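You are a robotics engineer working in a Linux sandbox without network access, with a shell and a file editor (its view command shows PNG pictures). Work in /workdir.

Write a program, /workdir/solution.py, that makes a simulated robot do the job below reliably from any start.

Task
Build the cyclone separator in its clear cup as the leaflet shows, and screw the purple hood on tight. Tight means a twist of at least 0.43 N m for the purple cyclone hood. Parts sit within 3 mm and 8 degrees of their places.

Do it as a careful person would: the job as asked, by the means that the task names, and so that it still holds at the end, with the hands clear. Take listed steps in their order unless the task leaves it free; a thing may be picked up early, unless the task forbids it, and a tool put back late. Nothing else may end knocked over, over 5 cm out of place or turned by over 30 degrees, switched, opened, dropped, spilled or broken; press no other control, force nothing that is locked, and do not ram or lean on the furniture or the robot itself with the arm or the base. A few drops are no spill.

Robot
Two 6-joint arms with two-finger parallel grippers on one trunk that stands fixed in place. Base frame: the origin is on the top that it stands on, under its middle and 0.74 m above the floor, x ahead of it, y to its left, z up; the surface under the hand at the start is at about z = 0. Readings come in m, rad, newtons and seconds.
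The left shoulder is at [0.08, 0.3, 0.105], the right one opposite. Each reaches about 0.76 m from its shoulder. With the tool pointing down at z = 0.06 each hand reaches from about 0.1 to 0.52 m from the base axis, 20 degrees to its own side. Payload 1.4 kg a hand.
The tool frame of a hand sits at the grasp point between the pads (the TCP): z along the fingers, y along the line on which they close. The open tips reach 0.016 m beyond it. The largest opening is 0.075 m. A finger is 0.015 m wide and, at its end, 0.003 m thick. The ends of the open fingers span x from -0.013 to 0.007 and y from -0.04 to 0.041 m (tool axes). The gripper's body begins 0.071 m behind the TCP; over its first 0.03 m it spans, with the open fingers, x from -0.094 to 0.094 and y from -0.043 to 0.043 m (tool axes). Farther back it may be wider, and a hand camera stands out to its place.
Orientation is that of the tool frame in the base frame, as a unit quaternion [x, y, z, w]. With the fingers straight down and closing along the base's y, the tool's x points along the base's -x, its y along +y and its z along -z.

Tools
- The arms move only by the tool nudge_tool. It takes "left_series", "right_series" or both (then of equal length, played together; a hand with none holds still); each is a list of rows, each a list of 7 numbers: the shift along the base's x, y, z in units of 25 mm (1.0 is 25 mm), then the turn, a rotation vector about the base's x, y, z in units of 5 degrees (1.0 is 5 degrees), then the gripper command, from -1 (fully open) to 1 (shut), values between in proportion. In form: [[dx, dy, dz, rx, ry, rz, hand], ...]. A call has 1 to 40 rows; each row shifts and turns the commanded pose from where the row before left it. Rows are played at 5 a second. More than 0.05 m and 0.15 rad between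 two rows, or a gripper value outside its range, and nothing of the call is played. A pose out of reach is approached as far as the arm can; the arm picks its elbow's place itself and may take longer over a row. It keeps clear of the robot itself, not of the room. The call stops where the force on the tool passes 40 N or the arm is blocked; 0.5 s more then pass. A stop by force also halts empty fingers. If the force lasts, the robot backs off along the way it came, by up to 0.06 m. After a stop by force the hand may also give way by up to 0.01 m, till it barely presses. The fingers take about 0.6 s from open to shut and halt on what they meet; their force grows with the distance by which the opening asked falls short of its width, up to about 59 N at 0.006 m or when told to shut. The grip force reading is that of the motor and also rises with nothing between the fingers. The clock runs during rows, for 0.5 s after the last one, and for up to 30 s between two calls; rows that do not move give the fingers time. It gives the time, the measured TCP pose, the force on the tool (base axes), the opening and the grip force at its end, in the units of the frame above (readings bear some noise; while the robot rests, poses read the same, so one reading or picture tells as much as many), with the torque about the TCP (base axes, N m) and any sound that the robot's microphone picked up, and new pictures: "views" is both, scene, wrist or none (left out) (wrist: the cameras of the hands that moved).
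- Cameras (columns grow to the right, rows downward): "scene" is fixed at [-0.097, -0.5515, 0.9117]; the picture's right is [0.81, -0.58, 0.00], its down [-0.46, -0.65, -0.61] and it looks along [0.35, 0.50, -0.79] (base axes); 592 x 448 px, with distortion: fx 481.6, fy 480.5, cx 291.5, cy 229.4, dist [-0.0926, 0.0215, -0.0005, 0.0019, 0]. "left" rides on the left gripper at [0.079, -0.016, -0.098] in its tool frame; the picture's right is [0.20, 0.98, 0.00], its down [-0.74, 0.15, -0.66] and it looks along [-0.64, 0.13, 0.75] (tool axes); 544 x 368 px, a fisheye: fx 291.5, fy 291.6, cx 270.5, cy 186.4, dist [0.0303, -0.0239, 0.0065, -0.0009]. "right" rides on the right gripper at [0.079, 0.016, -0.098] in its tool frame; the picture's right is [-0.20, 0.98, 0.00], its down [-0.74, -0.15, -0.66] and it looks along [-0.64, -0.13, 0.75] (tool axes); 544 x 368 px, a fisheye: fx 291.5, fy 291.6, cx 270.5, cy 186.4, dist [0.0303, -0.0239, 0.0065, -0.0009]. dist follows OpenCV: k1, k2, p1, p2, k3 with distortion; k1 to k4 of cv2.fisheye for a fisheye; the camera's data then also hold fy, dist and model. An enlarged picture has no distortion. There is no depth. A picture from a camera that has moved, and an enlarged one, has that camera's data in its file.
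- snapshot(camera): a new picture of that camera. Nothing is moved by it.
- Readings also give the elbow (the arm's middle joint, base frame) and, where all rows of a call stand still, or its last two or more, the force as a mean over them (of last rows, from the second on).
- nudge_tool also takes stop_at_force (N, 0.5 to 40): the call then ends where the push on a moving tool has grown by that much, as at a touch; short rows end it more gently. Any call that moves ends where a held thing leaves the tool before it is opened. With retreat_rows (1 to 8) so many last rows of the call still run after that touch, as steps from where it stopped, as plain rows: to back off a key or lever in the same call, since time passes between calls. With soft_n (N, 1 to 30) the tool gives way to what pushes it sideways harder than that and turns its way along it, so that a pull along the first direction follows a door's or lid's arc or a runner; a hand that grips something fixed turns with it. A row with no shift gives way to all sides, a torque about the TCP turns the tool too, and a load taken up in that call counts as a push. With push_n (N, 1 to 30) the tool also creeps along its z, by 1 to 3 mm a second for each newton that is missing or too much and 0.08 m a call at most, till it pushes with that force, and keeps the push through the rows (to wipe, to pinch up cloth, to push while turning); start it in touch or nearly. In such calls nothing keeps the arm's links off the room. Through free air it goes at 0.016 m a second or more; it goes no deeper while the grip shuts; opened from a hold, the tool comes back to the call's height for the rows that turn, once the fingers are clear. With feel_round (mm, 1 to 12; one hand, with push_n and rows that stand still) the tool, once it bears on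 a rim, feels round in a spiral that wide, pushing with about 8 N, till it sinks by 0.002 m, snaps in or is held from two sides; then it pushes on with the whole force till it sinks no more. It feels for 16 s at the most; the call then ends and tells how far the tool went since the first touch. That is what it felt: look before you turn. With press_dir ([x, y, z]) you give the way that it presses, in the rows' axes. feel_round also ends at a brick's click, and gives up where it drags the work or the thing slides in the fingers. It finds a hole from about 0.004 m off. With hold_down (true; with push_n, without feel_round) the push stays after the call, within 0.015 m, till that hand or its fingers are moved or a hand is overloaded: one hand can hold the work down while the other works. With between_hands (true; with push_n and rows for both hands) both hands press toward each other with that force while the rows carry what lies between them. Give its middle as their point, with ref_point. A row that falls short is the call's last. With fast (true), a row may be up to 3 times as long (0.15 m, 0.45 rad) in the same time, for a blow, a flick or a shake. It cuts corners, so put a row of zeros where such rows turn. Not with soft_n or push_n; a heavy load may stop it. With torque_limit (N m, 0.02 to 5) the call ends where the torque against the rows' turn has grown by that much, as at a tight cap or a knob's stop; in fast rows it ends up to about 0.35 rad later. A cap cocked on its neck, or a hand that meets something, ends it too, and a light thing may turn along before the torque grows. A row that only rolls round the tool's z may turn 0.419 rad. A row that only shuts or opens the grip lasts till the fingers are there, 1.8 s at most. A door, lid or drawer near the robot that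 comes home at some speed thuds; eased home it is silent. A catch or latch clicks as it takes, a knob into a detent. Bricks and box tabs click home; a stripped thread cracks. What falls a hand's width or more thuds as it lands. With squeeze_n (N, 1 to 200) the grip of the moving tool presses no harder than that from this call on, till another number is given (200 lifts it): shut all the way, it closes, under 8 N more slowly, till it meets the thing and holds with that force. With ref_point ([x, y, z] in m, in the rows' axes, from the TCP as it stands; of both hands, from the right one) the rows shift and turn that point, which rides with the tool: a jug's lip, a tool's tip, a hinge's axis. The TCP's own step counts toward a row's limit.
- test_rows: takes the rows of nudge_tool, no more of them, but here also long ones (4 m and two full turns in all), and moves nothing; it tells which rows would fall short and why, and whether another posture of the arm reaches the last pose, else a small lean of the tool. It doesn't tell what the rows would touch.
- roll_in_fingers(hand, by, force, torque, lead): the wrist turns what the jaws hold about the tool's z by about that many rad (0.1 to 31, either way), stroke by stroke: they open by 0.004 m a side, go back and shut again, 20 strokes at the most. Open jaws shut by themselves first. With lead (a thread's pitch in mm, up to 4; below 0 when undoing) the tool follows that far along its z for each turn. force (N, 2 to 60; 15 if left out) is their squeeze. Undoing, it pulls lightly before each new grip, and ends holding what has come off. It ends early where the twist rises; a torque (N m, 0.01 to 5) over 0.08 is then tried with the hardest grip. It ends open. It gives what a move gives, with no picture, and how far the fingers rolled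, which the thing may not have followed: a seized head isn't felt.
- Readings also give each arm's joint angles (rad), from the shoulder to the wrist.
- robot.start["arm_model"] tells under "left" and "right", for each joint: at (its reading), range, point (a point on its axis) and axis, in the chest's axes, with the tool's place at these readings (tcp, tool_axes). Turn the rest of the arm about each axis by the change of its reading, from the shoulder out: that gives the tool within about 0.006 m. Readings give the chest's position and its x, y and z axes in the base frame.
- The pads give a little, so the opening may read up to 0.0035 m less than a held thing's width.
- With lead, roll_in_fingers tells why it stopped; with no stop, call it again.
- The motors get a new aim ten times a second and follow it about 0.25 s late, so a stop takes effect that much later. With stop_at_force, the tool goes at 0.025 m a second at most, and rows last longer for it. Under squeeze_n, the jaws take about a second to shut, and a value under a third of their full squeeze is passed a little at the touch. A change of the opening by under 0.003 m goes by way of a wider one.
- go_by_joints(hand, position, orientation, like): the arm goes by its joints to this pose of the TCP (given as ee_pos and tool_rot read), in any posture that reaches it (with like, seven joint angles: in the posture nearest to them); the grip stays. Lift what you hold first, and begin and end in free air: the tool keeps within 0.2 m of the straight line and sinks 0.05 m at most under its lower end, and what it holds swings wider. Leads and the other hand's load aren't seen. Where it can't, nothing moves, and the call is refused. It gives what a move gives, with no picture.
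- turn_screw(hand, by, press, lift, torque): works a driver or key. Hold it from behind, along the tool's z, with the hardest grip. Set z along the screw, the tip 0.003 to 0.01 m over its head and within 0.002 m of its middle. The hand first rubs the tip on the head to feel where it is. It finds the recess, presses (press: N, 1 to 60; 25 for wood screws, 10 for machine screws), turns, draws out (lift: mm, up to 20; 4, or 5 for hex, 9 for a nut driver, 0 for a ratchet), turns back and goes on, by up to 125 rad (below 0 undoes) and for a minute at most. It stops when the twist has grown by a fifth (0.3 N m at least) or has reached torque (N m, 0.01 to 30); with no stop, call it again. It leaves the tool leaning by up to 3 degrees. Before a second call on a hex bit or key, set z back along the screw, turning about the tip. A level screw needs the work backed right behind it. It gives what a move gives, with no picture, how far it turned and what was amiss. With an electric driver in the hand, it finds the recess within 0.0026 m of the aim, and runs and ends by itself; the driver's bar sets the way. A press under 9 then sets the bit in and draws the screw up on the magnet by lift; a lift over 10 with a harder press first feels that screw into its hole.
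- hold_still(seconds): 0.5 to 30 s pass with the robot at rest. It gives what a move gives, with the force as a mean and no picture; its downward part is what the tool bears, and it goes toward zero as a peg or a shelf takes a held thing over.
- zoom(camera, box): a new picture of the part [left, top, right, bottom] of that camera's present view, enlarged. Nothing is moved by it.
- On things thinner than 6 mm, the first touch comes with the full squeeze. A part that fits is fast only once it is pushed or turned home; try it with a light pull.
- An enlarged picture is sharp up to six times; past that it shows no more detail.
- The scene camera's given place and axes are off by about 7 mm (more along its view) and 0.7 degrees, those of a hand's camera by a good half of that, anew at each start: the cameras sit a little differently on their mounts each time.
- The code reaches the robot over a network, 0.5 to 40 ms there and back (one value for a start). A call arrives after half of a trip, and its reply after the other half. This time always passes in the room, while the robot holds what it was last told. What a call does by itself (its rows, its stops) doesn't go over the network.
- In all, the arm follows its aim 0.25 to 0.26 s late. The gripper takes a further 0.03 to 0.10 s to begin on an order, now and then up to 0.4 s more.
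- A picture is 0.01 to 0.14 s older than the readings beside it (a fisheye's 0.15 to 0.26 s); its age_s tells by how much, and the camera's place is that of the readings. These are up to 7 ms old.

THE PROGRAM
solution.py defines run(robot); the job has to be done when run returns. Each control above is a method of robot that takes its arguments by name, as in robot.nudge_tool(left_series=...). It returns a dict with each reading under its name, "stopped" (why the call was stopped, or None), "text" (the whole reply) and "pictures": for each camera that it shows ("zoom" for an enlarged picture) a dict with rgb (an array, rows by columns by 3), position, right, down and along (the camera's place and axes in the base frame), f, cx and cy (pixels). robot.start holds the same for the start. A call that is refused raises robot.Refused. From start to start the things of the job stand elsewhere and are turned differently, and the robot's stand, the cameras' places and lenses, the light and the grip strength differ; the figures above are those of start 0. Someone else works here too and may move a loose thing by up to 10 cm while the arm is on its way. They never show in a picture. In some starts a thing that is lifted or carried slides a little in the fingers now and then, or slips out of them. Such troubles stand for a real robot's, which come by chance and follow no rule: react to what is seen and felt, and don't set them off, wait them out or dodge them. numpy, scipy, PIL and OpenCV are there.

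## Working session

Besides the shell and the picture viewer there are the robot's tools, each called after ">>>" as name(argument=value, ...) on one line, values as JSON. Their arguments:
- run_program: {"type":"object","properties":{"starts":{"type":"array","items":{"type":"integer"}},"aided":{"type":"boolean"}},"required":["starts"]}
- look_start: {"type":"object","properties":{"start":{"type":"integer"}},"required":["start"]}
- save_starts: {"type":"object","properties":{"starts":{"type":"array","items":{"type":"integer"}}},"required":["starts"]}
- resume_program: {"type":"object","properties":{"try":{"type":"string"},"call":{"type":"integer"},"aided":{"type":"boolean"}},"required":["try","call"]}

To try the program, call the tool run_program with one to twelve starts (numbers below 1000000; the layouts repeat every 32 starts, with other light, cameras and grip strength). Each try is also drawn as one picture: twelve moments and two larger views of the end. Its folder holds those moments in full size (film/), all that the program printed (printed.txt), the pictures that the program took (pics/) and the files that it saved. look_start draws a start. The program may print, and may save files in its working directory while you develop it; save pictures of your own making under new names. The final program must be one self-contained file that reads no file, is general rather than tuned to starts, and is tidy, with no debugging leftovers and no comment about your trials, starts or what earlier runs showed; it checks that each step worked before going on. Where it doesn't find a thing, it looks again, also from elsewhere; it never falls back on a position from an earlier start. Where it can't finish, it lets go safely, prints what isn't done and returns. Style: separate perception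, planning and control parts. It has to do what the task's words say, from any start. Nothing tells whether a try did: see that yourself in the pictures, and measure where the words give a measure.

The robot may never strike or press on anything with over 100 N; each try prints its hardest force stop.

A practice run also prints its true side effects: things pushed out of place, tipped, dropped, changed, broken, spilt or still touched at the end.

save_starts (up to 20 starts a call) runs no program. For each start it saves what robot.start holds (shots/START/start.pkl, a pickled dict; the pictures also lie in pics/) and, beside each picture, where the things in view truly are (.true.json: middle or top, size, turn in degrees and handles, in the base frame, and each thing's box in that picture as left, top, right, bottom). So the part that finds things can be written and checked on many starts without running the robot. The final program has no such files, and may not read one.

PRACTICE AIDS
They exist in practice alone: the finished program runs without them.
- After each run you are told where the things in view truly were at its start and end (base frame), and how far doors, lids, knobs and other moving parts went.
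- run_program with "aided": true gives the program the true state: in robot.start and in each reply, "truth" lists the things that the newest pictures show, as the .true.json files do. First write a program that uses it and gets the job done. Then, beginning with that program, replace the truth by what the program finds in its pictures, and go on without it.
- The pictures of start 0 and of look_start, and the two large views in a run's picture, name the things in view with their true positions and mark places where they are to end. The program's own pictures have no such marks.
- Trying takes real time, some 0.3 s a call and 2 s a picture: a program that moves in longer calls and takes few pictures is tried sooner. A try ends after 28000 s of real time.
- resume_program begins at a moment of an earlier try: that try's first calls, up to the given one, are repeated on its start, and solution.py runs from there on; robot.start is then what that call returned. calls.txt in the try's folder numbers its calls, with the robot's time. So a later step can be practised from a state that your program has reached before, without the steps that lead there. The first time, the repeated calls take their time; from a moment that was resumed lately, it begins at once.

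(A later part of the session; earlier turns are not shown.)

```bash
cd /workdir; cat src/d_planning.py
```

```text
# =============================================================================
# Planning: clearance and paths
# =============================================================================

ROOMY = 0.05        # clearances above this are all the same
TIGHT = 0.003       # the least clearance that is allowed
BERTH = 0.025       # the clearance wanted on the way
ROW_TIME = 0.2


@dataclass
class Load:
    """A part in the fingers, with its pose in the tool frame."""
    thing: Thing
    pose: np.ndarray


@dataclass
class Space:
    """All that one arm has to keep clear of."""
    model: ArmModel
    things: list
    other_arm: np.ndarray       # balls that fill it
    floor: float = 0.0          # the hand stays above this height
    setbacks: list = ()         # tool poses at which moves have failed

    def among(self, things):
        return replace(self, things=[*self.things, *things])

    def aversion(self, tools):
        """A cost for tool poses that are like those of the setbacks."""
        alike = np.zeros(tools.shape[:-2])
        for failed in self.setbacks:
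            alike += np.exp(-((gap(tools, failed) / np.repeat([0.04, 25 * DEG], 3)) ** 2).sum(-1))
        return 1.5 * alike ** 2

    def clearance(self, joints, opening, load=None, target=None):
        """The least distance to anything, for each set of joint angles.

        With a target the hand is at work on it: the fingers may touch it, and
        may come closer to the table and the assembly, which are known best.
        """
        upper, *_, tool = self.model.links(joints)
        fingers = moved_balls(tool, finger_balls(opening))
        links, hand = np.split(arm_balls(self.model, joints), [sum(map(len, LINK_BALLS))], 1)
        if load:
            hull = load.thing.kind.shape.hull
            carried = moved_balls(tool @ load.pose, np.c_[hull, np.zeros(len(hull))])
            hand = np.concatenate([hand, carried], 1)
        leeway = 3 if target else 1
        tips = (fingers[..., 2] - fingers[..., 3]).min(1) - self.floor
        found = [np.where(tips > 0.0015, ROOMY, tips) if target else tips,
                 (hand[..., 2] - hand[..., 3]).min(1) - self.floor]
        for thing in self.things:
            if load and thing is load.thing:
                continue
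            found.append(self.to_thing(thing, hand))
            if thing.kind is not ARM_FOOT:
                found.append(self.to_thing(thing, links))
            if thing is not target:
                found.append(self.to_thing(thing, fingers) * (leeway if thing.fixed else 1))
        found.append(self.to_balls(hand, moved_balls(upper, LINK_BALLS[0])))
        found.append(self.to_balls(np.concatenate([links, hand, fingers[:, ::6]], 1)[:, ::2],
                                   self.other_arm[None]) - 0.02)
        return np.minimum(np.min(found, 0), ROOMY)

    @staticmethod
    def to_thing(thing, balls):
        reach = thing.kind.shape.size + ROOMY + balls[..., 3]
        near = ((balls[..., :3] - thing.middle) ** 2).sum(-1) < reach ** 2
        distance = np.full(near.shape, np.inf)
        if near.any():
            distance[near] = thing.distance(balls[near][:, :3]) - balls[near][:, 3]
        return distance.min(1)

    @staticmethod
    def to_balls(balls, others):
        a, b = balls[..., :3], others[..., :3]
        square = ((a * a).sum(-1)[:, :, None] + (b * b).sum(-1)[:, None]
                  - 2 * a @ b.swapaxes(1, 2))
        return (np.sqrt(np.abs(square)) - balls[..., 3:] - others[:, None, :, 3]).min((1, 2))


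def efforts(model, joints):
    """How long each leg between joint angles is, turns counted as metres too."""
    tools = model.tool(joints)
    steps = gap(tools[1:], tools[:-1])
    return np.max([norm(steps[:, :3], axis=1), 0.33 * norm(steps[:, 3:], axis=1),
                   0.25 * np.abs(np.diff(joints, axis=0)).max(1)], 0)


def timed(model, corners, speed):
    """Joint angles row by row along the corners, starting and ending gently."""
    dense = np.vstack([np.linspace(a, b, 6)[:-1] for a, b in zip(corners, corners[1:])]
                      + [corners[-1]])
    along = np.r_[0, np.cumsum(efforts(model, dense) + 1e-9)]
    count = int(np.ceil(along[-1] / (speed * ROW_TIME)))
    ticks = np.linspace(0, along[-1], 4 * count + 1)
    even = np.c_[tuple(np.interp(ticks, along, column) for column in dense.T)]
    padded = np.pad(even, ((4, 4), (0, 0)), "edge")
    return np.lib.stride_tricks.sliding_window_view(padded, 5, axis=0).mean(-1)[::4]


def raised(model, joints, random, count=150):
    """Joint angles that lift the hand from here, by various amounts and ways."""
    tool = model.tool(joints)
    out = (place(tool) - model.foot) * (1, 1, 0)
    radius = norm(out)
    rise, pull, lean = random.random((3, count, 1))
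    steps = np.c_[rise * (0, 0, 0.22) + pull ** 2 * (0.3 - radius) * out / radius,
                  lean ** 2 * np.cross(out / radius, (0, 0, 1)) * 35 * DEG]
    options = model.solve(twist(steps, place(tool)) @ tool)
    return np.vstack([joints, options[joint_room(options) > 0.04]])


def routes(space, start, end, opening, load=None, berth=BERTH):
    """Collision-free ways between two postures, as lists of corners, best first."""
    random = np.random.default_rng(0)
    first, second = (raised(space.model, joints, random) for joints in (start, end))
    picks = [(0, 0)] + [(random.integers(len(first)) * (random.random() > 0.2),
                         random.integers(len(second)) * (random.random() > 0.2))
                        for _ in range(120)]
    ways = [np.array([start, first[i], second[j], end]) for i, j in dict.fromkeys(picks)]
    lengths = [efforts(space.model, way).sum() for way in ways]
    at_ends = space.clearance(np.array([start, end]), opening, load)
    least = min(TIGHT * berth / BERTH, at_ends.min() - 0.001)
    found = []
    for index in np.argsort(lengths):
        if len(found) > 2 and lengths[index] > sorted(cost for cost, _ in found)[1]:
            break
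        clear = space.clearance(timed(space.model, ways[index], 0.06), opening, load)
        if clear.min() > least:
            crowding = np.maximum(1 - clear / berth, 0) ** 2
            found.append((lengths[index] + 0.4 * crowding.sum(), index))
    return [ways[index] for _, index in sorted(found)[:4]]


def parkings(side):
    """High postures that are turned away from the other arm."""
    outward, radius = np.array([(45, 80, 115, 115), (0.25, 0.25, 0.25, 0.38)])
    return backward(side, shift(*BASE * (1, side, 0)) @ rz(side * outward * DEG)
                    @ shift(radius, 0, 0.28) @ pointing(0, 42 * DEG))


def lookouts(space, count=2500):
    """Assorted postures in which the hand is well clear of everything."""
    low, high = (-110, 0.1, 0.14, -75, -10, -25), (110, 0.5, 0.32, 75, 55, 25)
    azimuth, radius, height, yaw, pitch, roll = np.random.default_rng(0).uniform(
        low, high, (count, 6)).T
    joints = space.model.solve(shift(*space.model.foot) @ rz(azimuth * DEG)
                               @ shift(radius, 0, height)
                               @ pointing(yaw * DEG, pitch * DEG, roll * DEG))
    joints = joints[joint_room(joints) > 0.07]
    return joints[space.clearance(joints, FULL_OPENING) > BERTH]


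# =============================================================================
# Planning: which hand grips a part how
# =============================================================================

PITCHES = np.arange(-30, 61, 5) * DEG
ALL_PITCHES = np.arange(-180, 180, 5) * DEG
SPINS = np.arange(24) * 15 * DEG
BACK_OFF = shift(z=-0.045)
LOOK_ABOVE = 0.007
LIFT = 0.025
LEAST_ROOM = 0.01
DETOUR_COST = 12.0
HIGHEST_COST = 45.0
STROKE_STEP = 5 * DEG


@dataclass
class Spot:
    """Where a part is to be put, and the heights above it that matter on the way."""
    pose: np.ndarray
    entry: float = 0.005
    clear: float = LIFT
    final: bool = False
    period: float = 0.0
    neighbours: tuple = ()      # things that may come to stand round it

    def above(self, height):
        return shift(z=height) @ self.pose


@dataclass
class Move:
    """One pick and place; the grip is the tool's pose in the part's frame."""
    cost: float
    hand: str
    thing: Thing
    grip: np.ndarray
    spot: Spot

    @property
    def tool(self):
        return self.thing.pose @ self.grip


def openings(kind):
    """The fingers' opening before they grip a part, and when they let it go."""
    width = kind.width * MM
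    return min(width + 0.024, FULL_OPENING), width + 0.011


def grips(kind):
    """Tool poses in the part's frame: a row for each way to hold it, a column for each spin."""
    pitch, side = grid(ALL_PITCHES if kind.lying else PITCHES, (-1, 1) if kind.aside else (0,))
    height = (kind.tips + 5 * np.cos(pitch) + 6.5 * np.abs(np.sin(pitch))) * MM
    ways = shift(0, side * kind.aside * MM, height) @ pointing(0, pitch) @ shift(*-PAD)
    return rz(SPINS) @ ways[:, None]


def posture_cost(space, tools, opening, load=None, target=None):
    """What speaks against each tool pose: tight room, joint limits, a long reach."""
    joints = space.model.solve(tools)
    room = joint_room(joints)
    valid = room > LEAST_ROOM
    cost = np.full(room.shape, np.inf)
    if valid.any():
        clear = space.clearance(joints[valid], opening, load, target)
        reach = norm((place(tools[valid]) - space.model.foot)[:, :2], axis=1)
        cost[valid] = np.where(clear > 0, (0.02 / np.clip(clear, 1e-4, 0.02)) ** 2 - 1, np.inf)
        cost[valid] += (np.maximum(0.15 / room[valid], 1) ** 2 - 1 + ((reach - 0.3) / 0.25) ** 2
                        + (joints[valid][:, 5] / (90 * DEG)) ** 2)
    return cost


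def worst_cost(space, stages, opening, target, slant=90 * DEG):
    """The highest cost over the stages; the fingers have to close within a slant of level."""
    cost = np.where(np.abs(stages[0][..., 2, 1]) <= np.sin(slant), 0.0, np.inf)
    for tools in stages:
        cost[joint_room(space.model.solve(tools)) < LEAST_ROOM] = np.inf
    for tools in stages:
        viable = np.isfinite(cost)
        cost[viable] = np.maximum(cost[viable],
                                  posture_cost(space, tools[viable], opening, target=target))
    return cost


def lift_height(space, thing):
    """How far a part has to go straight up to be free of all else."""
    near = [other for other in space.things if other is not thing
            and norm(other.middle - thing.middle) < other.kind.shape.size + 0.12]
    for height in np.arange(LIFT, 0.1, 0.01):
        if all(other.distance(thing.hull + (0, 0, height)).min() > TIGHT for other in near):
            break
    return height


def pick_cost(space, thing, pose, grip):
    tools = pose @ grip
    lifted = shift(z=lift_height(space, thing) if pose is thing.pose else LIFT) @ tools
    cost = worst_cost(space, [tools, tools @ BACK_OFF, lifted], openings(thing.kind)[0], thing,
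                      8 * DEG)
    pitch = np.arctan2(-grip[..., 2, 0], -grip[..., 2, 2])
    return cost + np.minimum(((pitch - 22 * DEG) / (20 * DEG)) ** 2, 6)


def over_spot(model, kind, spot, grip):
    """The tool with the part over the assembly, leaning it as little as the reach allows."""
    out = (place(spot.pose) - model.foot) * (1, 1, 0)
    axis = np.cross(out / norm(out), (0, 0, 1))
    tools = None
    for lean in np.array([18, 12, 6, 0]) * DEG:
        part = spot.above(spot.clear + kind.shape.radius * np.sin(lean))
        option = twist(np.r_[0, 0, 0, axis * lean], place(part)) @ part @ grip
        fits = joint_room(model.solve(option)) > 0.06
        tools = option if tools is None else np.where(fits[..., None, None], option, tools)
    return tools


def place_cost(space, thing, spot, grip):
    tools = spot.pose @ grip
    stages = [tools, tools @ BACK_OFF, spot.above(spot.entry + LOOK_ABOVE) @ grip,
              over_spot(space.model, thing.kind, spot, grip)]
    return worst_cost(space.among(spot.neighbours), stages, openings(thing.kind)[1], thing,
                      20 * DEG)


def spin_to(target, pose, period):
    """The turn about the target's axis that it allows and that is nearest to the pose."""
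    spin = heading(inv(target) @ pose)
    return round(spin / period) * period if period else spin


def tool_for(arm, target, period):
    """The tool pose that brings the arm's load to the target with the least turning."""
    return target @ rz(spin_to(target, arm.held.pose, period)) @ inv(arm.load.pose)


def pairings(period):
    """Which spins at the pick (rows) go with which at the place (columns)."""
    if not period:
        return np.zeros((len(SPINS), len(SPINS)))
    return np.where(np.abs(wrap(SPINS[:, None] - SPINS, period)) < DEG, 0, np.inf)


def least_sum(picking, placing):
    """The cost of the best move, from the costs of each way of holding at both its ends."""
    cost = (picking + placing).min(-1)
    return np.where(cost < HIGHEST_COST, cost, np.inf)


class MovePlanner:
    """Finds the best way of bringing parts to spots, in the world as it stands."""

    def __init__(self, spaces):
        self.spaces = spaces
        self.known = {}

    def table(self, cost_of, thing, where):
        """The costs of picking at a pose, or of placing at a spot, by hand, way and spin."""
        grip = grips(thing.kind)
        key = (thing if cost_of is pick_cost else thing.kind, id(where))
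            self.known[key] = where, [cost_of(space, thing, where, grip)
                                      for space in self.spaces.values()]
        tools = (where if cost_of is pick_cost else where.pose) @ grip
        return np.add(self.known[key][1], [space.aversion(tools) for space in self.spaces.values()])

    def picking(self, things, poses):
        return np.array([self.table(pick_cost, thing, pose).min(2).ravel()
                         for thing, pose in zip(things, poses)])

    def placing(self, thing, spots):
        return np.array([self.table(place_cost, thing, spot).min(2).ravel() for spot in spots])

    def direct(self, thing, spot):
        """The best single move to the spot."""
        cost = (self.table(pick_cost, thing, thing.pose)[..., None] + pairings(spot.period)
                + self.table(place_cost, thing, spot)[:, :, None])
        hand, way, spin, _ = np.unravel_index(cost.argmin(), cost.shape)
        return Move(cost.min() if cost.min() < HIGHEST_COST else np.inf, list(self.spaces)[hand],
                    thing, grips(thing.kind)[way, spin], spot)

    def match(self, things, spots):
        """The part and spot to begin with: the pair that would lose most by waiting."""
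        crowded = [replace(spot, neighbours=[Thing(things[0].kind, other.pose, fixed=True)
                                             for other in spots if other is not spot])
                   for spot in spots] if len(spots) > 1 else spots
        picking = self.picking(things, [thing.pose for thing in things])[:, None]
        now, later = (np.minimum(least_sum(picking, self.placing(things[0], ends)), HIGHEST_COST)
                      for ends in (spots, crowded))
        urgency = later - 1.5 * now
        i, j = max(zip(*linear_sum_assignment(now + 0.5 * later)), key=lambda pair: urgency[pair])
        return things[i], spots[j]

    def first_move(self, thing, spot, stopovers):
        """The first move on the best way to the spot, which may lead over two stopovers."""
        direct = self.direct(thing, spot)
        if direct.cost < DETOUR_COST + 6 or not stopovers:
            return direct
        picking = self.picking(itertools.repeat(thing), [other.pose for other in stopovers])
        placing = self.placing(thing, stopovers)
        onward = least_sum(picking, self.placing(thing, [spot])) + DETOUR_COST
        hops = least_sum(picking[:, None], placing) + DETOUR_COST
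        onward = np.minimum(onward, (hops + onward).min(1))
        whole = least_sum(self.picking([thing], [thing.pose]), placing) + onward
        if whole.min() < direct.cost:
            return self.direct(thing, stopovers[whole.argmin()])
        return direct


def screwing_stroke(spaces, hood):
    """The hand and the grips, in clockwise order, of the best stroke on the hood."""
    yaws = -np.arange(72 + 20) * STROKE_STEP
    grip = rz(yaws) @ grips(HOOD)[:, :1]
    tools = shift(*place(hood.pose)) @ grip
    best = (np.inf, None, None)
    for hand, space in spaces.items():
        stages = [tools, shift(z=0.006) @ tools, tools @ BACK_OFF]
        cost = worst_cost(space, stages, openings(HOOD)[0], hood)
        cost += ((PITCHES[:, None] - 20 * DEG) / (20 * DEG)) ** 2
        for count in (21, 17, 13, 9):
            worst = np.lib.stride_tricks.sliding_window_view(cost, count, axis=1).max(-1)
            way, first = np.unravel_index(worst.argmin(), worst.shape)
            total = worst[way, first] + 100 / count
            if total < best[0]:
                best = (total, hand, grip[way, first:first + count])
    return best[1:]
```

```bash
cd /workdir; cat src/e_control.py
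```

```text
# =============================================================================
# Control: one arm
# =============================================================================

FRICTION_LAG = np.array([0.3, 0.75, 0.5, 0.45, 0.3, 0.3]) * DEG
BACKLASH = np.array([0.175, 0, 0, 0, 0, 0]) * DEG
TRAVEL, CARRY, APPROACH, INSERT = 0.2, 0.15, 0.06, 0.03     # metres a second
ROW_UNITS = np.repeat([25 * MM, 5 * DEG], 3)
MOST_ROWS = 40
EACH = np.arange(6)


class Link:
    """The robot and its latest readings."""

    def __init__(self, robot):
        self.robot, self.readings = robot, dict(robot.start)

    def call(self, control, **arguments):
        try:
            reply = getattr(self.robot, control)(**arguments)
        except self.robot.Refused as refusal:
            raise Trouble(f"{control} was refused: {refusal}") from None
        self.readings.update(reply)
        return reply


class Arm:
    """Moves one arm through joint angles, making up for the lag of its soft joints."""

    def __init__(self, link, name):
        self.link, self.name, self.side = link, name, SIDE[name]
        self.aim = self.readout
        self.trend = np.zeros(6, int)                       # the way each joint last turned
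        self.lags = np.outer((0, 1, -1), FRICTION_LAG)      # one row for each trend
        self.opening, self.load, self.setbacks = FULL_OPENING, None, []
        self.home, self.parking = self.readout, parkings(self.side)[0]
        camera = reported_pose(link.readings["pictures"][name])
        tool = shift(*self.read("ee_pos"))
        tool[:3, :3] = Rotation.from_quat(self.read("tool_rot")).as_matrix()
        self.calibration = Calibration(ArmModel(self.side, inv(tool) @ camera))

    def read(self, what):
        return np.array(self.link.readings[f"{self.name}_{what}"])

    @property
    def readout(self):
        return np.delete(self.read("joint angles"), 2)

    @property
    def joints(self):
        return self.readout - self.trend * BACKLASH

    @property
    def model(self):
        return self.calibration.model

    @property
    def tool(self):
        return self.model.tool(self.joints)

    @property
    def width(self):
        return float(self.read("gripper_width"))

    @property
    def held(self):
        """The part in the fingers, where it now is."""
        return self.load.thing.at(self.tool @ self.load.pose)

    def series(self, aims):
        poses = forward(self.side, np.vstack([self.aim, aims]))
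        fingers = np.full(len(aims), 1 - 2 * self.opening / FULL_OPENING)
        rows = np.c_[gap(poses[1:], poses[:-1]) / ROW_UNITS, fingers]
        return {f"{self.name}_series": rows.tolist()}

    def accepts(self, corners):
        """Whether the robot itself would let the arm move through these joint angles."""
        aims = self.aims_along(corners, TRAVEL)[0]
        aims = aims[::-(len(aims) // MOST_ROWS + 1)][::-1]
        return "every row is in reach" in self.link.call("test_rows", **self.series(aims))["text"]

    def corners_through(self, tools):
        """Joint angles along the straight lines between the tool poses."""
        corners = self.model.solve(np.vstack([line(a, b)[1:] for a, b in zip(tools, tools[1:])]))
        if joint_room(corners).min() < -0.01:
            raise OutOfReach(f"the {self.name} arm cannot reach that far")
        return corners

    def play(self, aims, **options):
        aims = np.vstack([self.aim, aims])
        parts = (efforts(self.model, aims) / 0.044).astype(int) + 1
        aims = np.vstack([np.linspace(a, b, n + 1)[1:] for a, b, n in zip(aims, aims[1:], parts)])
        for first in range(0, len(aims), MOST_ROWS):
            batch = aims[first:first + MOST_ROWS]
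            stopped = self.link.call("nudge_tool", **self.series(batch), **options)["stopped"]
            self.aim = self.readout if stopped else batch[-1]
            if stopped:
                raise Trouble(f"the {self.name} arm was stopped: {stopped}")

    def reset_aim(self):
        """Makes the robot's commanded pose the present one, from which rows then count."""
        aim = self.readout
        tool = forward(self.side, aim)
        self.link.call("go_by_joints", hand=self.name, position=place(tool).tolist(),
                       orientation=Rotation.from_matrix(tool[:3, :3]).as_quat().tolist(),
                       like=self.read("joint angles").tolist())
        self.aim = aim

    def aims_along(self, corners, speed):
        """Aims that run ahead of each joint that has to turn; the last trend; which ones turn."""
        reached, trend = self.joints, self.trend
        aim = self.readout + np.clip(self.aim - self.readout, self.lags[-1], self.lags[1])
        aims, driven = [], np.zeros(6, bool)
        for joints in timed(self.model, np.vstack([reached, corners]), speed)[1:]:
            ahead = joints - reached
            turns = (np.abs(ahead) > 0.1 * DEG) | (driven & (ahead * trend > 0))
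            trend = np.where(turns, np.sign(ahead), trend).astype(int)
            reached, driven = np.where(turns, joints, reached), driven | turns
            aim = np.where(turns, joints + trend * BACKLASH + self.lags[trend, EACH], aim)
            aims.append(aim)
        return aims, trend, driven

    def follow(self, corners, speed, touching=False):
        """Moves through the joint angles; in free air it checks the result and learns the lags."""
        aims, self.trend, driven = self.aims_along(corners, speed)
        self.play(aims + aims[-1:] * (speed > INSERT))
        if touching:
            return
        if efforts(self.model, np.array([self.joints, corners[-1]]))[0] > 0.024:
            self.reset_aim()
            raise Trouble(f"the {self.name} arm fell short")
        surprise = np.clip(self.aim - self.readout - self.lags[self.trend, EACH], -DEG, DEG)
        self.lags[self.trend, EACH] += 0.5 * driven * surprise
        self.lags[-self.trend, EACH] += 0.2 * driven * surprise

    def straight(self, tools, speed, touching=False):
        """Moves the tool in straight lines through the poses."""
        self.follow(self.corners_through([self.tool, *tools]), speed, touching)

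    def settle(self, tool, point, tolerance):
        """Corrects the tool till a point on it is within the tolerance, seen from above."""
        for _ in range(3):
            if norm((apply(self.tool, point[None]) - apply(tool, point[None]))[0, :2]) < tolerance:
                break
            self.straight([tool], INSERT)

    def set_fingers(self, opening, **options):
        self.opening = opening
        self.play([self.aim] * 3, **options)

    def holds(self, kind):
        return self.opening == 0 and abs(self.width / MM - kind.width) < kind.slack

    def grip(self, thing):
        self.set_fingers(0.0, squeeze_n=thing.kind.squeeze)
        if not self.holds(thing.kind):
            raise Trouble(f"the fingers closed to {self.width / MM:.0f} mm")
        self.load = Load(thing, inv(self.tool) @ thing.pose)

    def let_go(self, opening):
        """Stops pressing, then opens the fingers."""
        self.play([self.readout])
        self.load = None
        self.set_fingers(opening)


# =============================================================================
# Control: the hands' ways over the bench
# =============================================================================

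TALLEST_PART = 0.11


class Mover:
    """Brings one hand at a time from posture to posture, while the other is parked."""

    def __init__(self, arms, bench):
        self.arms, self.bench, self.active = arms, bench, None

    def space(self, arm, high=False):
        """What the arm has to avoid; high also keeps it above parts that are not known."""
        other, = (other for other in self.arms.values() if other is not arm)
        return Space(arm.model, self.bench.obstacles, arm_balls(other.model, other.parking),
                     TALLEST_PART if high else 0.0, arm.setbacks)

    def spaces(self):
        return {name: self.space(arm) for name, arm in self.arms.items() if arm.calibration.done}

    def rise(self):
        """Lifts both hands from where they start."""
        for arm in self.arms.values():
            up = shift(z=0.015) @ arm.tool
            leaning = shift(*place(up)[:2], 0.2) @ pointing(0, 25 * DEG)
            arm.follow(arm.model.solve(np.array([up, leaning])), CARRY, touching=True)
            arm.reset_aim()

    def travel(self, arm, end, opening=None, then=None):
        """Moves the arm to the joint angles, provided that it can then go on to a tool pose."""
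        if joint_room(end) < 0:
            raise OutOfReach(f"the {arm.name} arm cannot reach that far")
        if self.active not in (None, arm):
            self.park(self.active)
        if opening is not None:
            arm.opening = opening
        width = max(arm.opening, arm.width)
        space = self.space(arm, high=bool(self.bench.missing()))
        if space.clearance(np.array([arm.joints, end]), width, arm.load).min() < TIGHT:
            space = self.space(arm)
        onward = [] if then is None else arm.corners_through([arm.model.tool(end), then])
        for way in routes(space, arm.joints, end, width, arm.load):
            if arm.accepts([*way[1:], *onward]):
                self.active = arm
                arm.follow(way[1:], CARRY if arm.load else TRAVEL)
                return
        raise OutOfReach(f"no free way was found for the {arm.name} arm")

    def park(self, arm):
        if np.abs(arm.joints - arm.parking).max() > 3 * DEG:
            self.travel(arm, arm.parking)
        self.active = None

    def back_off(self, arm):
        """Draws the hand back along its fingers, or else upward, as far as it can."""
        tools = np.array([arm.tool @ BACK_OFF, shift(z=0.045) @ arm.tool, shift(z=0.02) @ arm.tool])
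        for tool in tools[joint_room(arm.model.solve(tools)) > 0][:1]:
            arm.straight([tool], APPROACH)
```

```bash
cd /workdir; cat src/f_scouting.py
```

```text
# =============================================================================
# The job: what is known of the bench
# =============================================================================

SEARCH_ORDER = [STAND, HOOD, SKIRT, DISC, CONE, DECK, SHROUD, CARTRIDGE, TUBE]
BEFORE_THE_ROBOT = ((0.3, 0.0), 0.2, 0.5)


class Bench:
    """The things that have been found, and the spots where parts may go."""

    def __init__(self):
        self.things, self.jig = [], None
        self.robot_base = np.eye(4)

    @property
    def surroundings(self):
        fixtures = [Thing(MAST, self.robot_base)]
        fixtures += [Thing(ARM_FOOT, self.robot_base @ shift(*BASE * (1, side, 0)))
                     for side in SIDE.values()]
        if self.jig:
            fixtures += [Thing(zone, self.jig.pose) for zone in (LEAFLET_ZONE, NEIGHBOUR_ZONES)]
        return fixtures

    @property
    def obstacles(self):
        return self.things + self.surroundings

    @property
    def region(self):
        """The centre and half sizes of the area in which parts may lie."""
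        return (0.3, place(self.jig.pose)[1]), 0.32, 0.46

    @property
    def assembly(self):
        return [thing for thing in self.things if thing.fixed]

    def loose(self, kind):
        return [thing for thing in self.things if thing.kind is kind and not thing.fixed]

    def but(self, *things):
        return [thing for thing in self.things if thing not in things]

    def missing(self):
        """How many of each kind have not been found."""
        lacking = {kind: max(1, BUILD_ORDER.count(kind)) - sum(t.kind is kind for t in self.things)
                   for kind in SEARCH_ORDER}
        return {kind: count for kind, count in lacking.items() if count > 0}

    def free(self, points, radius, things):
        return np.min([thing.distance(points * (1, 1, 0) + (0, 0, 0.008)) for thing in things], 0) > radius

    def seats(self, kind):
        """The places in the assembly that are open to a part of this kind."""
        decks = [thing.pose for thing in self.assembly if thing.kind is DECK]
        axis = decks[0] if kind in (CONE, DISC) else self.jig.pose @ rz(np.pi / 2)
        axis = levelled(axis, kind.seat * MM)
        poses = [axis @ shift(*hole) for hole in circle(HOLE_CIRCLE, 6)] if kind is CONE else [axis]
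        taken = [place(thing.pose) for thing in self.assembly if thing.kind is kind]
        return [Spot(pose, (kind.entry - kind.seat) * MM, (kind.clear - kind.seat) * MM, True,
                     kind.period) for pose in poses
                if all(norm(place(pose) - other) > 0.015 for other in taken)]

    def stopovers(self, thing, count=12):
        """Spots nearby where the part may be put down, to be gripped anew."""
        kind, others = thing.kind, self.but(thing) + self.surroundings
        points = table_points((0.32, place(self.jig.pose)[1]), 0.2, 0.36, 0.04)
        points = points[self.free(points, kind.shape.size + 0.025, others)]
        points = points[np.argsort(norm(points - thing.middle, axis=1))]
        spots = [Spot(shift(*point)) for point in points[::len(points) // count + 1]]
        if kind is CONE:
            spots = [Spot(stand.pose @ shift(x * MM, y * MM, 0.010), 0.030, 0.048)
                     for stand in self.loose(STAND) for x, y, _, _ in STAND_HOLES]
            spots = [spot for spot in spots if all(
                norm(place(spot.pose) - place(cone.pose)) > 0.015 for cone in self.loose(CONE))]
        if tilt(thing.pose) > 45 * DEG:
            spots += [Spot(pose) for point in points[:12:6]
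                      for pose in resting_poses(kind, point, True)[::3]]
        return spots


# =============================================================================
# The job: taking pictures
# =============================================================================

class Eyes:
    """Takes pictures, and knows where their cameras were and what the robot covers."""

    def __init__(self, link, arms, bench):
        self.link, self.arms, self.bench = link, arms, bench
        self.first_pictures = link.readings["pictures"]
        self.scene_pose = reported_pose(self.first_pictures["scene"])
        self.table_tints = {}

    def pose(self, camera):
        arm = self.arms.get(camera)
        return arm.model.camera(arm.joints) if arm else self.scene_pose

    def view(self, camera, picture):
        covers = [moved_balls(self.bench.robot_base, balls) for balls in MAST_COVERS]
        for name, arm in self.arms.items():
            margin = 0.008 if name != camera else 0.004 if arm.calibration.tcp is None else 0.0005
            groups = arm_covers(arm.model, arm.joints, arm.width, margin)
            covers += groups[:-1] if name == camera else groups
        view = View(picture, self.pose(camera), covers)
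        view.table_tint = self.table_tints.get(camera)
        return view

    def wide(self, camera):
        view = self.view(camera, self.link.call("snapshot", camera=camera)["pictures"][camera])
        tint = view.measure_table(table_points(*BEFORE_THE_ROBOT, 0.012))
        if tint is not None:
            view.table_tint = self.table_tints[camera] = tint
        return view

    def zoom(self, camera, box):
        return self.view(camera, self.link.call("zoom", camera=camera, box=box)["pictures"]["zoom"])

    def close(self, camera, points):
        """An enlarged view of the points."""
        lens = Lens(self.first_pictures[camera])
        return self.zoom(camera, lens.box_round(apply(inv(self.pose(camera)), points), 75))

    def tiles(self, region):
        """Enlarged views of the scene camera that together show the region."""
        whole = View(self.first_pictures["scene"], self.scene_pose, [])
        points = table_points(*region, 0.02) + (0, 0, 0.025)
        pixels = whole.project(points[whole.shows(points)])
        if not len(pixels):
            return []
        picture = np.array([whole.lens.width, whole.lens.height])
        size = picture * np.clip(whole.scale(points.mean(0)) / 1000, 1 / 6, 1)
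        low = np.minimum(pixels.min(0) - 0.05 * size, picture - size).clip(0)
        high = np.minimum(pixels.max(0) - 0.95 * size, picture - size).clip(low)
        counts = np.ceil((high - low) / (0.9 * size)).astype(int) + 1
        corners = np.c_[tuple(grid(*map(np.linspace, low, high, counts)))]
        return [self.zoom("scene", [int(value) for value in (*corner, *(corner + size))])
                for corner in corners
                if (np.abs(pixels - corner - size / 2) < 0.45 * size).all(1).sum() > 10]

    def scene_past(self, arm, joints):
        """What the scene camera would show with the arm in that posture."""
        return View(self.first_pictures["scene"], self.scene_pose,
                    arm_covers(arm.model, joints, FULL_OPENING, 0))

    def would_show(self, arm, postures, points):
        """Which points the hand camera would show well, from each posture."""
        covers = arm_covers(arm.model, arm.joints, FULL_OPENING, 0.006)[4:-1]
        now = View(self.first_pictures[arm.name], self.pose(arm.name), covers)
        alike = apply(now.pose @ inv(arm.model.camera(postures)), points)
        return now.shows(alike) & now.lens.inside(now.project(alike), 25) & (now.scale(alike) > 600)


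# =============================================================================
# The job: finding the things and keeping track of them
# =============================================================================

class Scout:
    """Looks for things with all three cameras, and checks on them as the work goes on."""

    def __init__(self, arms, bench, eyes, mover):
        self.arms, self.bench, self.eyes, self.mover = arms, bench, eyes, mover

    def survey(self):
        self.find_jig()
        views = self.eyes.tiles(self.bench.region)
        for arm in sorted(self.arms.values(),
                          key=lambda arm: -norm(arm.model.foot - self.bench.jig.middle)):
            views += self.calibrate(arm)
        ready = [arm for arm in self.arms.values() if arm.calibration.done]
        if not ready:
            raise Trouble("no hand camera could make out the jig")
        drift = [place(arm.model.tool(arm.home) - forward(arm.side, arm.home)) for arm in ready]
        self.bench.robot_base = shift(*np.mean(drift, 0)[:2])
        self.search(views)

    def find_jig(self):
        """Finds the jig, from which all places are then counted."""
        points = table_points(*BEFORE_THE_ROBOT, 0.02)
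        hidden = {name: np.ones(len(points)) for name in self.arms}
        for _ in range(4):
            for name, arm in self.arms.items():
                postures = parkings(arm.side)
                covered = np.array([~self.eyes.scene_past(arm, joints).shows(points)
                                    for joints in postures])
                best = (covered @ hidden[name] + 0.01 * hidden[name].sum() * np.arange(4)).argmin()
                hidden[name] *= 1 + 9 * covered[best]
                arm.parking = postures[best]
                self.mover.park(arm)
            self.eyes.wide("scene")
            for jig in find(self.eyes.tiles(BEFORE_THE_ROBOT), JIG, 1, BEFORE_THE_ROBOT, []):
                jig = Thing(JIG, levelled(jig.pose), fixed=True)
                view = self.eyes.close("scene", jig.hull)
                pose, fit = measure_camera(view, jig, 0.5, SCENE_CAMERA_DOUBT)
                if fit.support > SURE - 0.1:
                    self.eyes.scene_pose, self.bench.jig, self.bench.things = pose, jig, [jig]
                    return
        raise Trouble("the jig with the cup was not found")

    def calibrate(self, arm, wanted=6):
        """Sights the jig from several postures; gives the wide views that were taken."""
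        jig, calibration = self.bench.jig, arm.calibration
        postures = lookouts(self.mover.space(arm, high=True), 6000)
        shown = self.eyes.would_show(arm, postures, apply(jig.pose, JIG.dabs)).mean(1)
        postures, shown, views = postures[shown > 0.65], shown[shown > 0.65], []
        for _ in range(min(2 * wanted, len(postures))):
            away = norm(place(arm.model.camera(postures)) - jig.middle, axis=1)
            worth = (calibration.gain(postures) + 8 * shown - 10 * away
                     - 0.5 * np.abs(postures - arm.joints).max(1))
            shown[worth.argmax()] = -np.inf
            try:
                self.mover.travel(arm, postures[worth.argmax()], FULL_OPENING)
            except Trouble:
                continue
            views += self.sight_jig(arm)
            if len(views) == wanted:
                break
        if calibration.done:
            calibration.tcp = measure_tcp(views, arm.model.nominal_mount)
            calibration.solve()
        return views

    def sight_jig(self, arm):
        jig, calibration = self.bench.jig, arm.calibration
        wide = self.eyes.wide(arm.name)
        for doubt in sorted({np.clip(3 * calibration.doubt(arm.joints), 2, 9), 9}):
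            pose, fit = measure_camera(wide, jig, doubt, HAND_CAMERA_DOUBT)
            if fit.support > SURE - 0.1:
                close = self.eyes.close(arm.name, apply(wide.pose @ inv(pose), jig.hull))
                close.pose = pose
                wide.pose, fit = measure_camera(close, jig, 0.5, HAND_CAMERA_DOUBT)
                if fit.support > SURE - 0.05:
                    calibration.add(arm.joints, wide.pose, fit.information)
                    return [wide]
        return []

    def search(self, views, region=None, looks=8):
        """Finds the missing things, looking with the hands where the views show nothing."""
        bench, region = self.bench, region or self.bench.region
        points = table_points(*region, 0.025) + (0, 0, 0.02)
        weights = np.ones(len(points))
        for look in range(looks + 1):
            for kind, count in bench.missing().items():
                bench.things += find(views, kind, count, region, bench.obstacles)
            if not bench.missing() or look == looks:
                return
            weights *= bench.free(points, 0.005, bench.obstacles)
            for view in views:
                weights[view.unhidden(points, bench.things)] *= 0.2
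            views, looked_at = self.look_at(points, weights / (weights.sum() + 1e-12))
            weights[looked_at] *= 0.5

    def look_at(self, points, weights):
        """Views from the posture that shows most of the weighted points, and those points."""
        options = []
        for name in self.mover.spaces():
            arm = self.arms[name]
            postures = lookouts(self.mover.space(arm, high=True))
            shown = self.eyes.would_show(arm, postures, points)
            worth = shown @ weights * (1.5 if arm is self.mover.active else 1)
            options += [(worth[i], arm, postures[i], shown[i]) for i in np.argsort(-worth)[:4]]
        for _, arm, posture, shown in sorted(options, key=lambda option: -option[0]):
            try:
                self.mover.travel(arm, posture, FULL_OPENING)
            except Trouble:
                continue
            return [self.eyes.wide(arm.name)], shown
        raise Trouble("neither hand can look round")

    def follow_moves(self, views):
        """Finds loose things again that the views no longer show at their places."""
        for thing in self.bench.things:
            others = self.bench.but(thing)
            if not thing.fixed and has_left(views, thing, others):
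                for moved in find(views, thing.kind, 1, (thing.middle, 0.12, 0.12),
                                  others + self.bench.surroundings):
                    thing.pose = moved.pose

    def update(self, kind):
        """Brings the bench up to date before a part of this kind is fetched."""
        views = self.eyes.tiles(self.bench.region)
        self.follow_moves(views)
        if self.bench.missing():
            if self.mover.active:
                views.append(self.eyes.wide(self.mover.active.name))
            self.search(views, looks=8 if kind in self.bench.missing() else 0)
        if not self.bench.loose(kind):
            raise Trouble("it was not found")

    def confirm(self, arm, thing):
        """Measures a part that the hand is about to grip; Trouble if it has been moved."""
        others, expected = self.bench.but(thing), thing.middle
        wide = self.eyes.wide(arm.name)
        view = self.eyes.close(arm.name, np.vstack([thing.hull + 0.012, thing.hull - 0.012]))
        fit = measure_loose(view, thing, others)
        if fit.support < SURE or has_left([view], thing.at(fit.pose), others):
            self.bench.things.remove(thing)
            self.search([wide, *self.eyes.tiles((expected, 0.15, 0.15))], (expected, 0.13, 0.13), 2)
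            raise Trouble("it is no longer where it was seen")
        thing.pose = fit.pose
        if norm(thing.middle - expected) > 0.012:
            raise Trouble("it has been moved")

    def check_grip(self, arm):
        """Measures how the part sits in the fingers."""
        if not arm.holds(arm.load.thing.kind):
            raise Trouble("it has slipped from the fingers")
        view = self.eyes.close(arm.name, arm.held.hull)
        fit = measure_held(view, arm.held, self.bench.but(arm.load.thing), arm.tool)
        if fit.support > SURE - 0.1:
            arm.load.pose = inv(arm.tool) @ fit.pose

    def apparent(self, arm, spot, part):
        """The spot's pose as the hand camera sees it, with the view that shows it."""
        if not spot.final:
            return spot.pose, self.eyes.close(arm.name, part.hull)
        assembly = self.bench.assembly
        view = self.eyes.close(arm.name, np.vstack([part.hull, *(t.hull for t in assembly[-7:])]))
        loose = [thing for thing in self.bench.things if not thing.fixed]
        others = [part] + [thing for thing in loose if norm(thing.middle - part.middle) > 1e-6
                           and not (arm.load and thing is arm.load.thing)]
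        return measure_assembly(view, assembly, others).motion @ spot.pose, view
```

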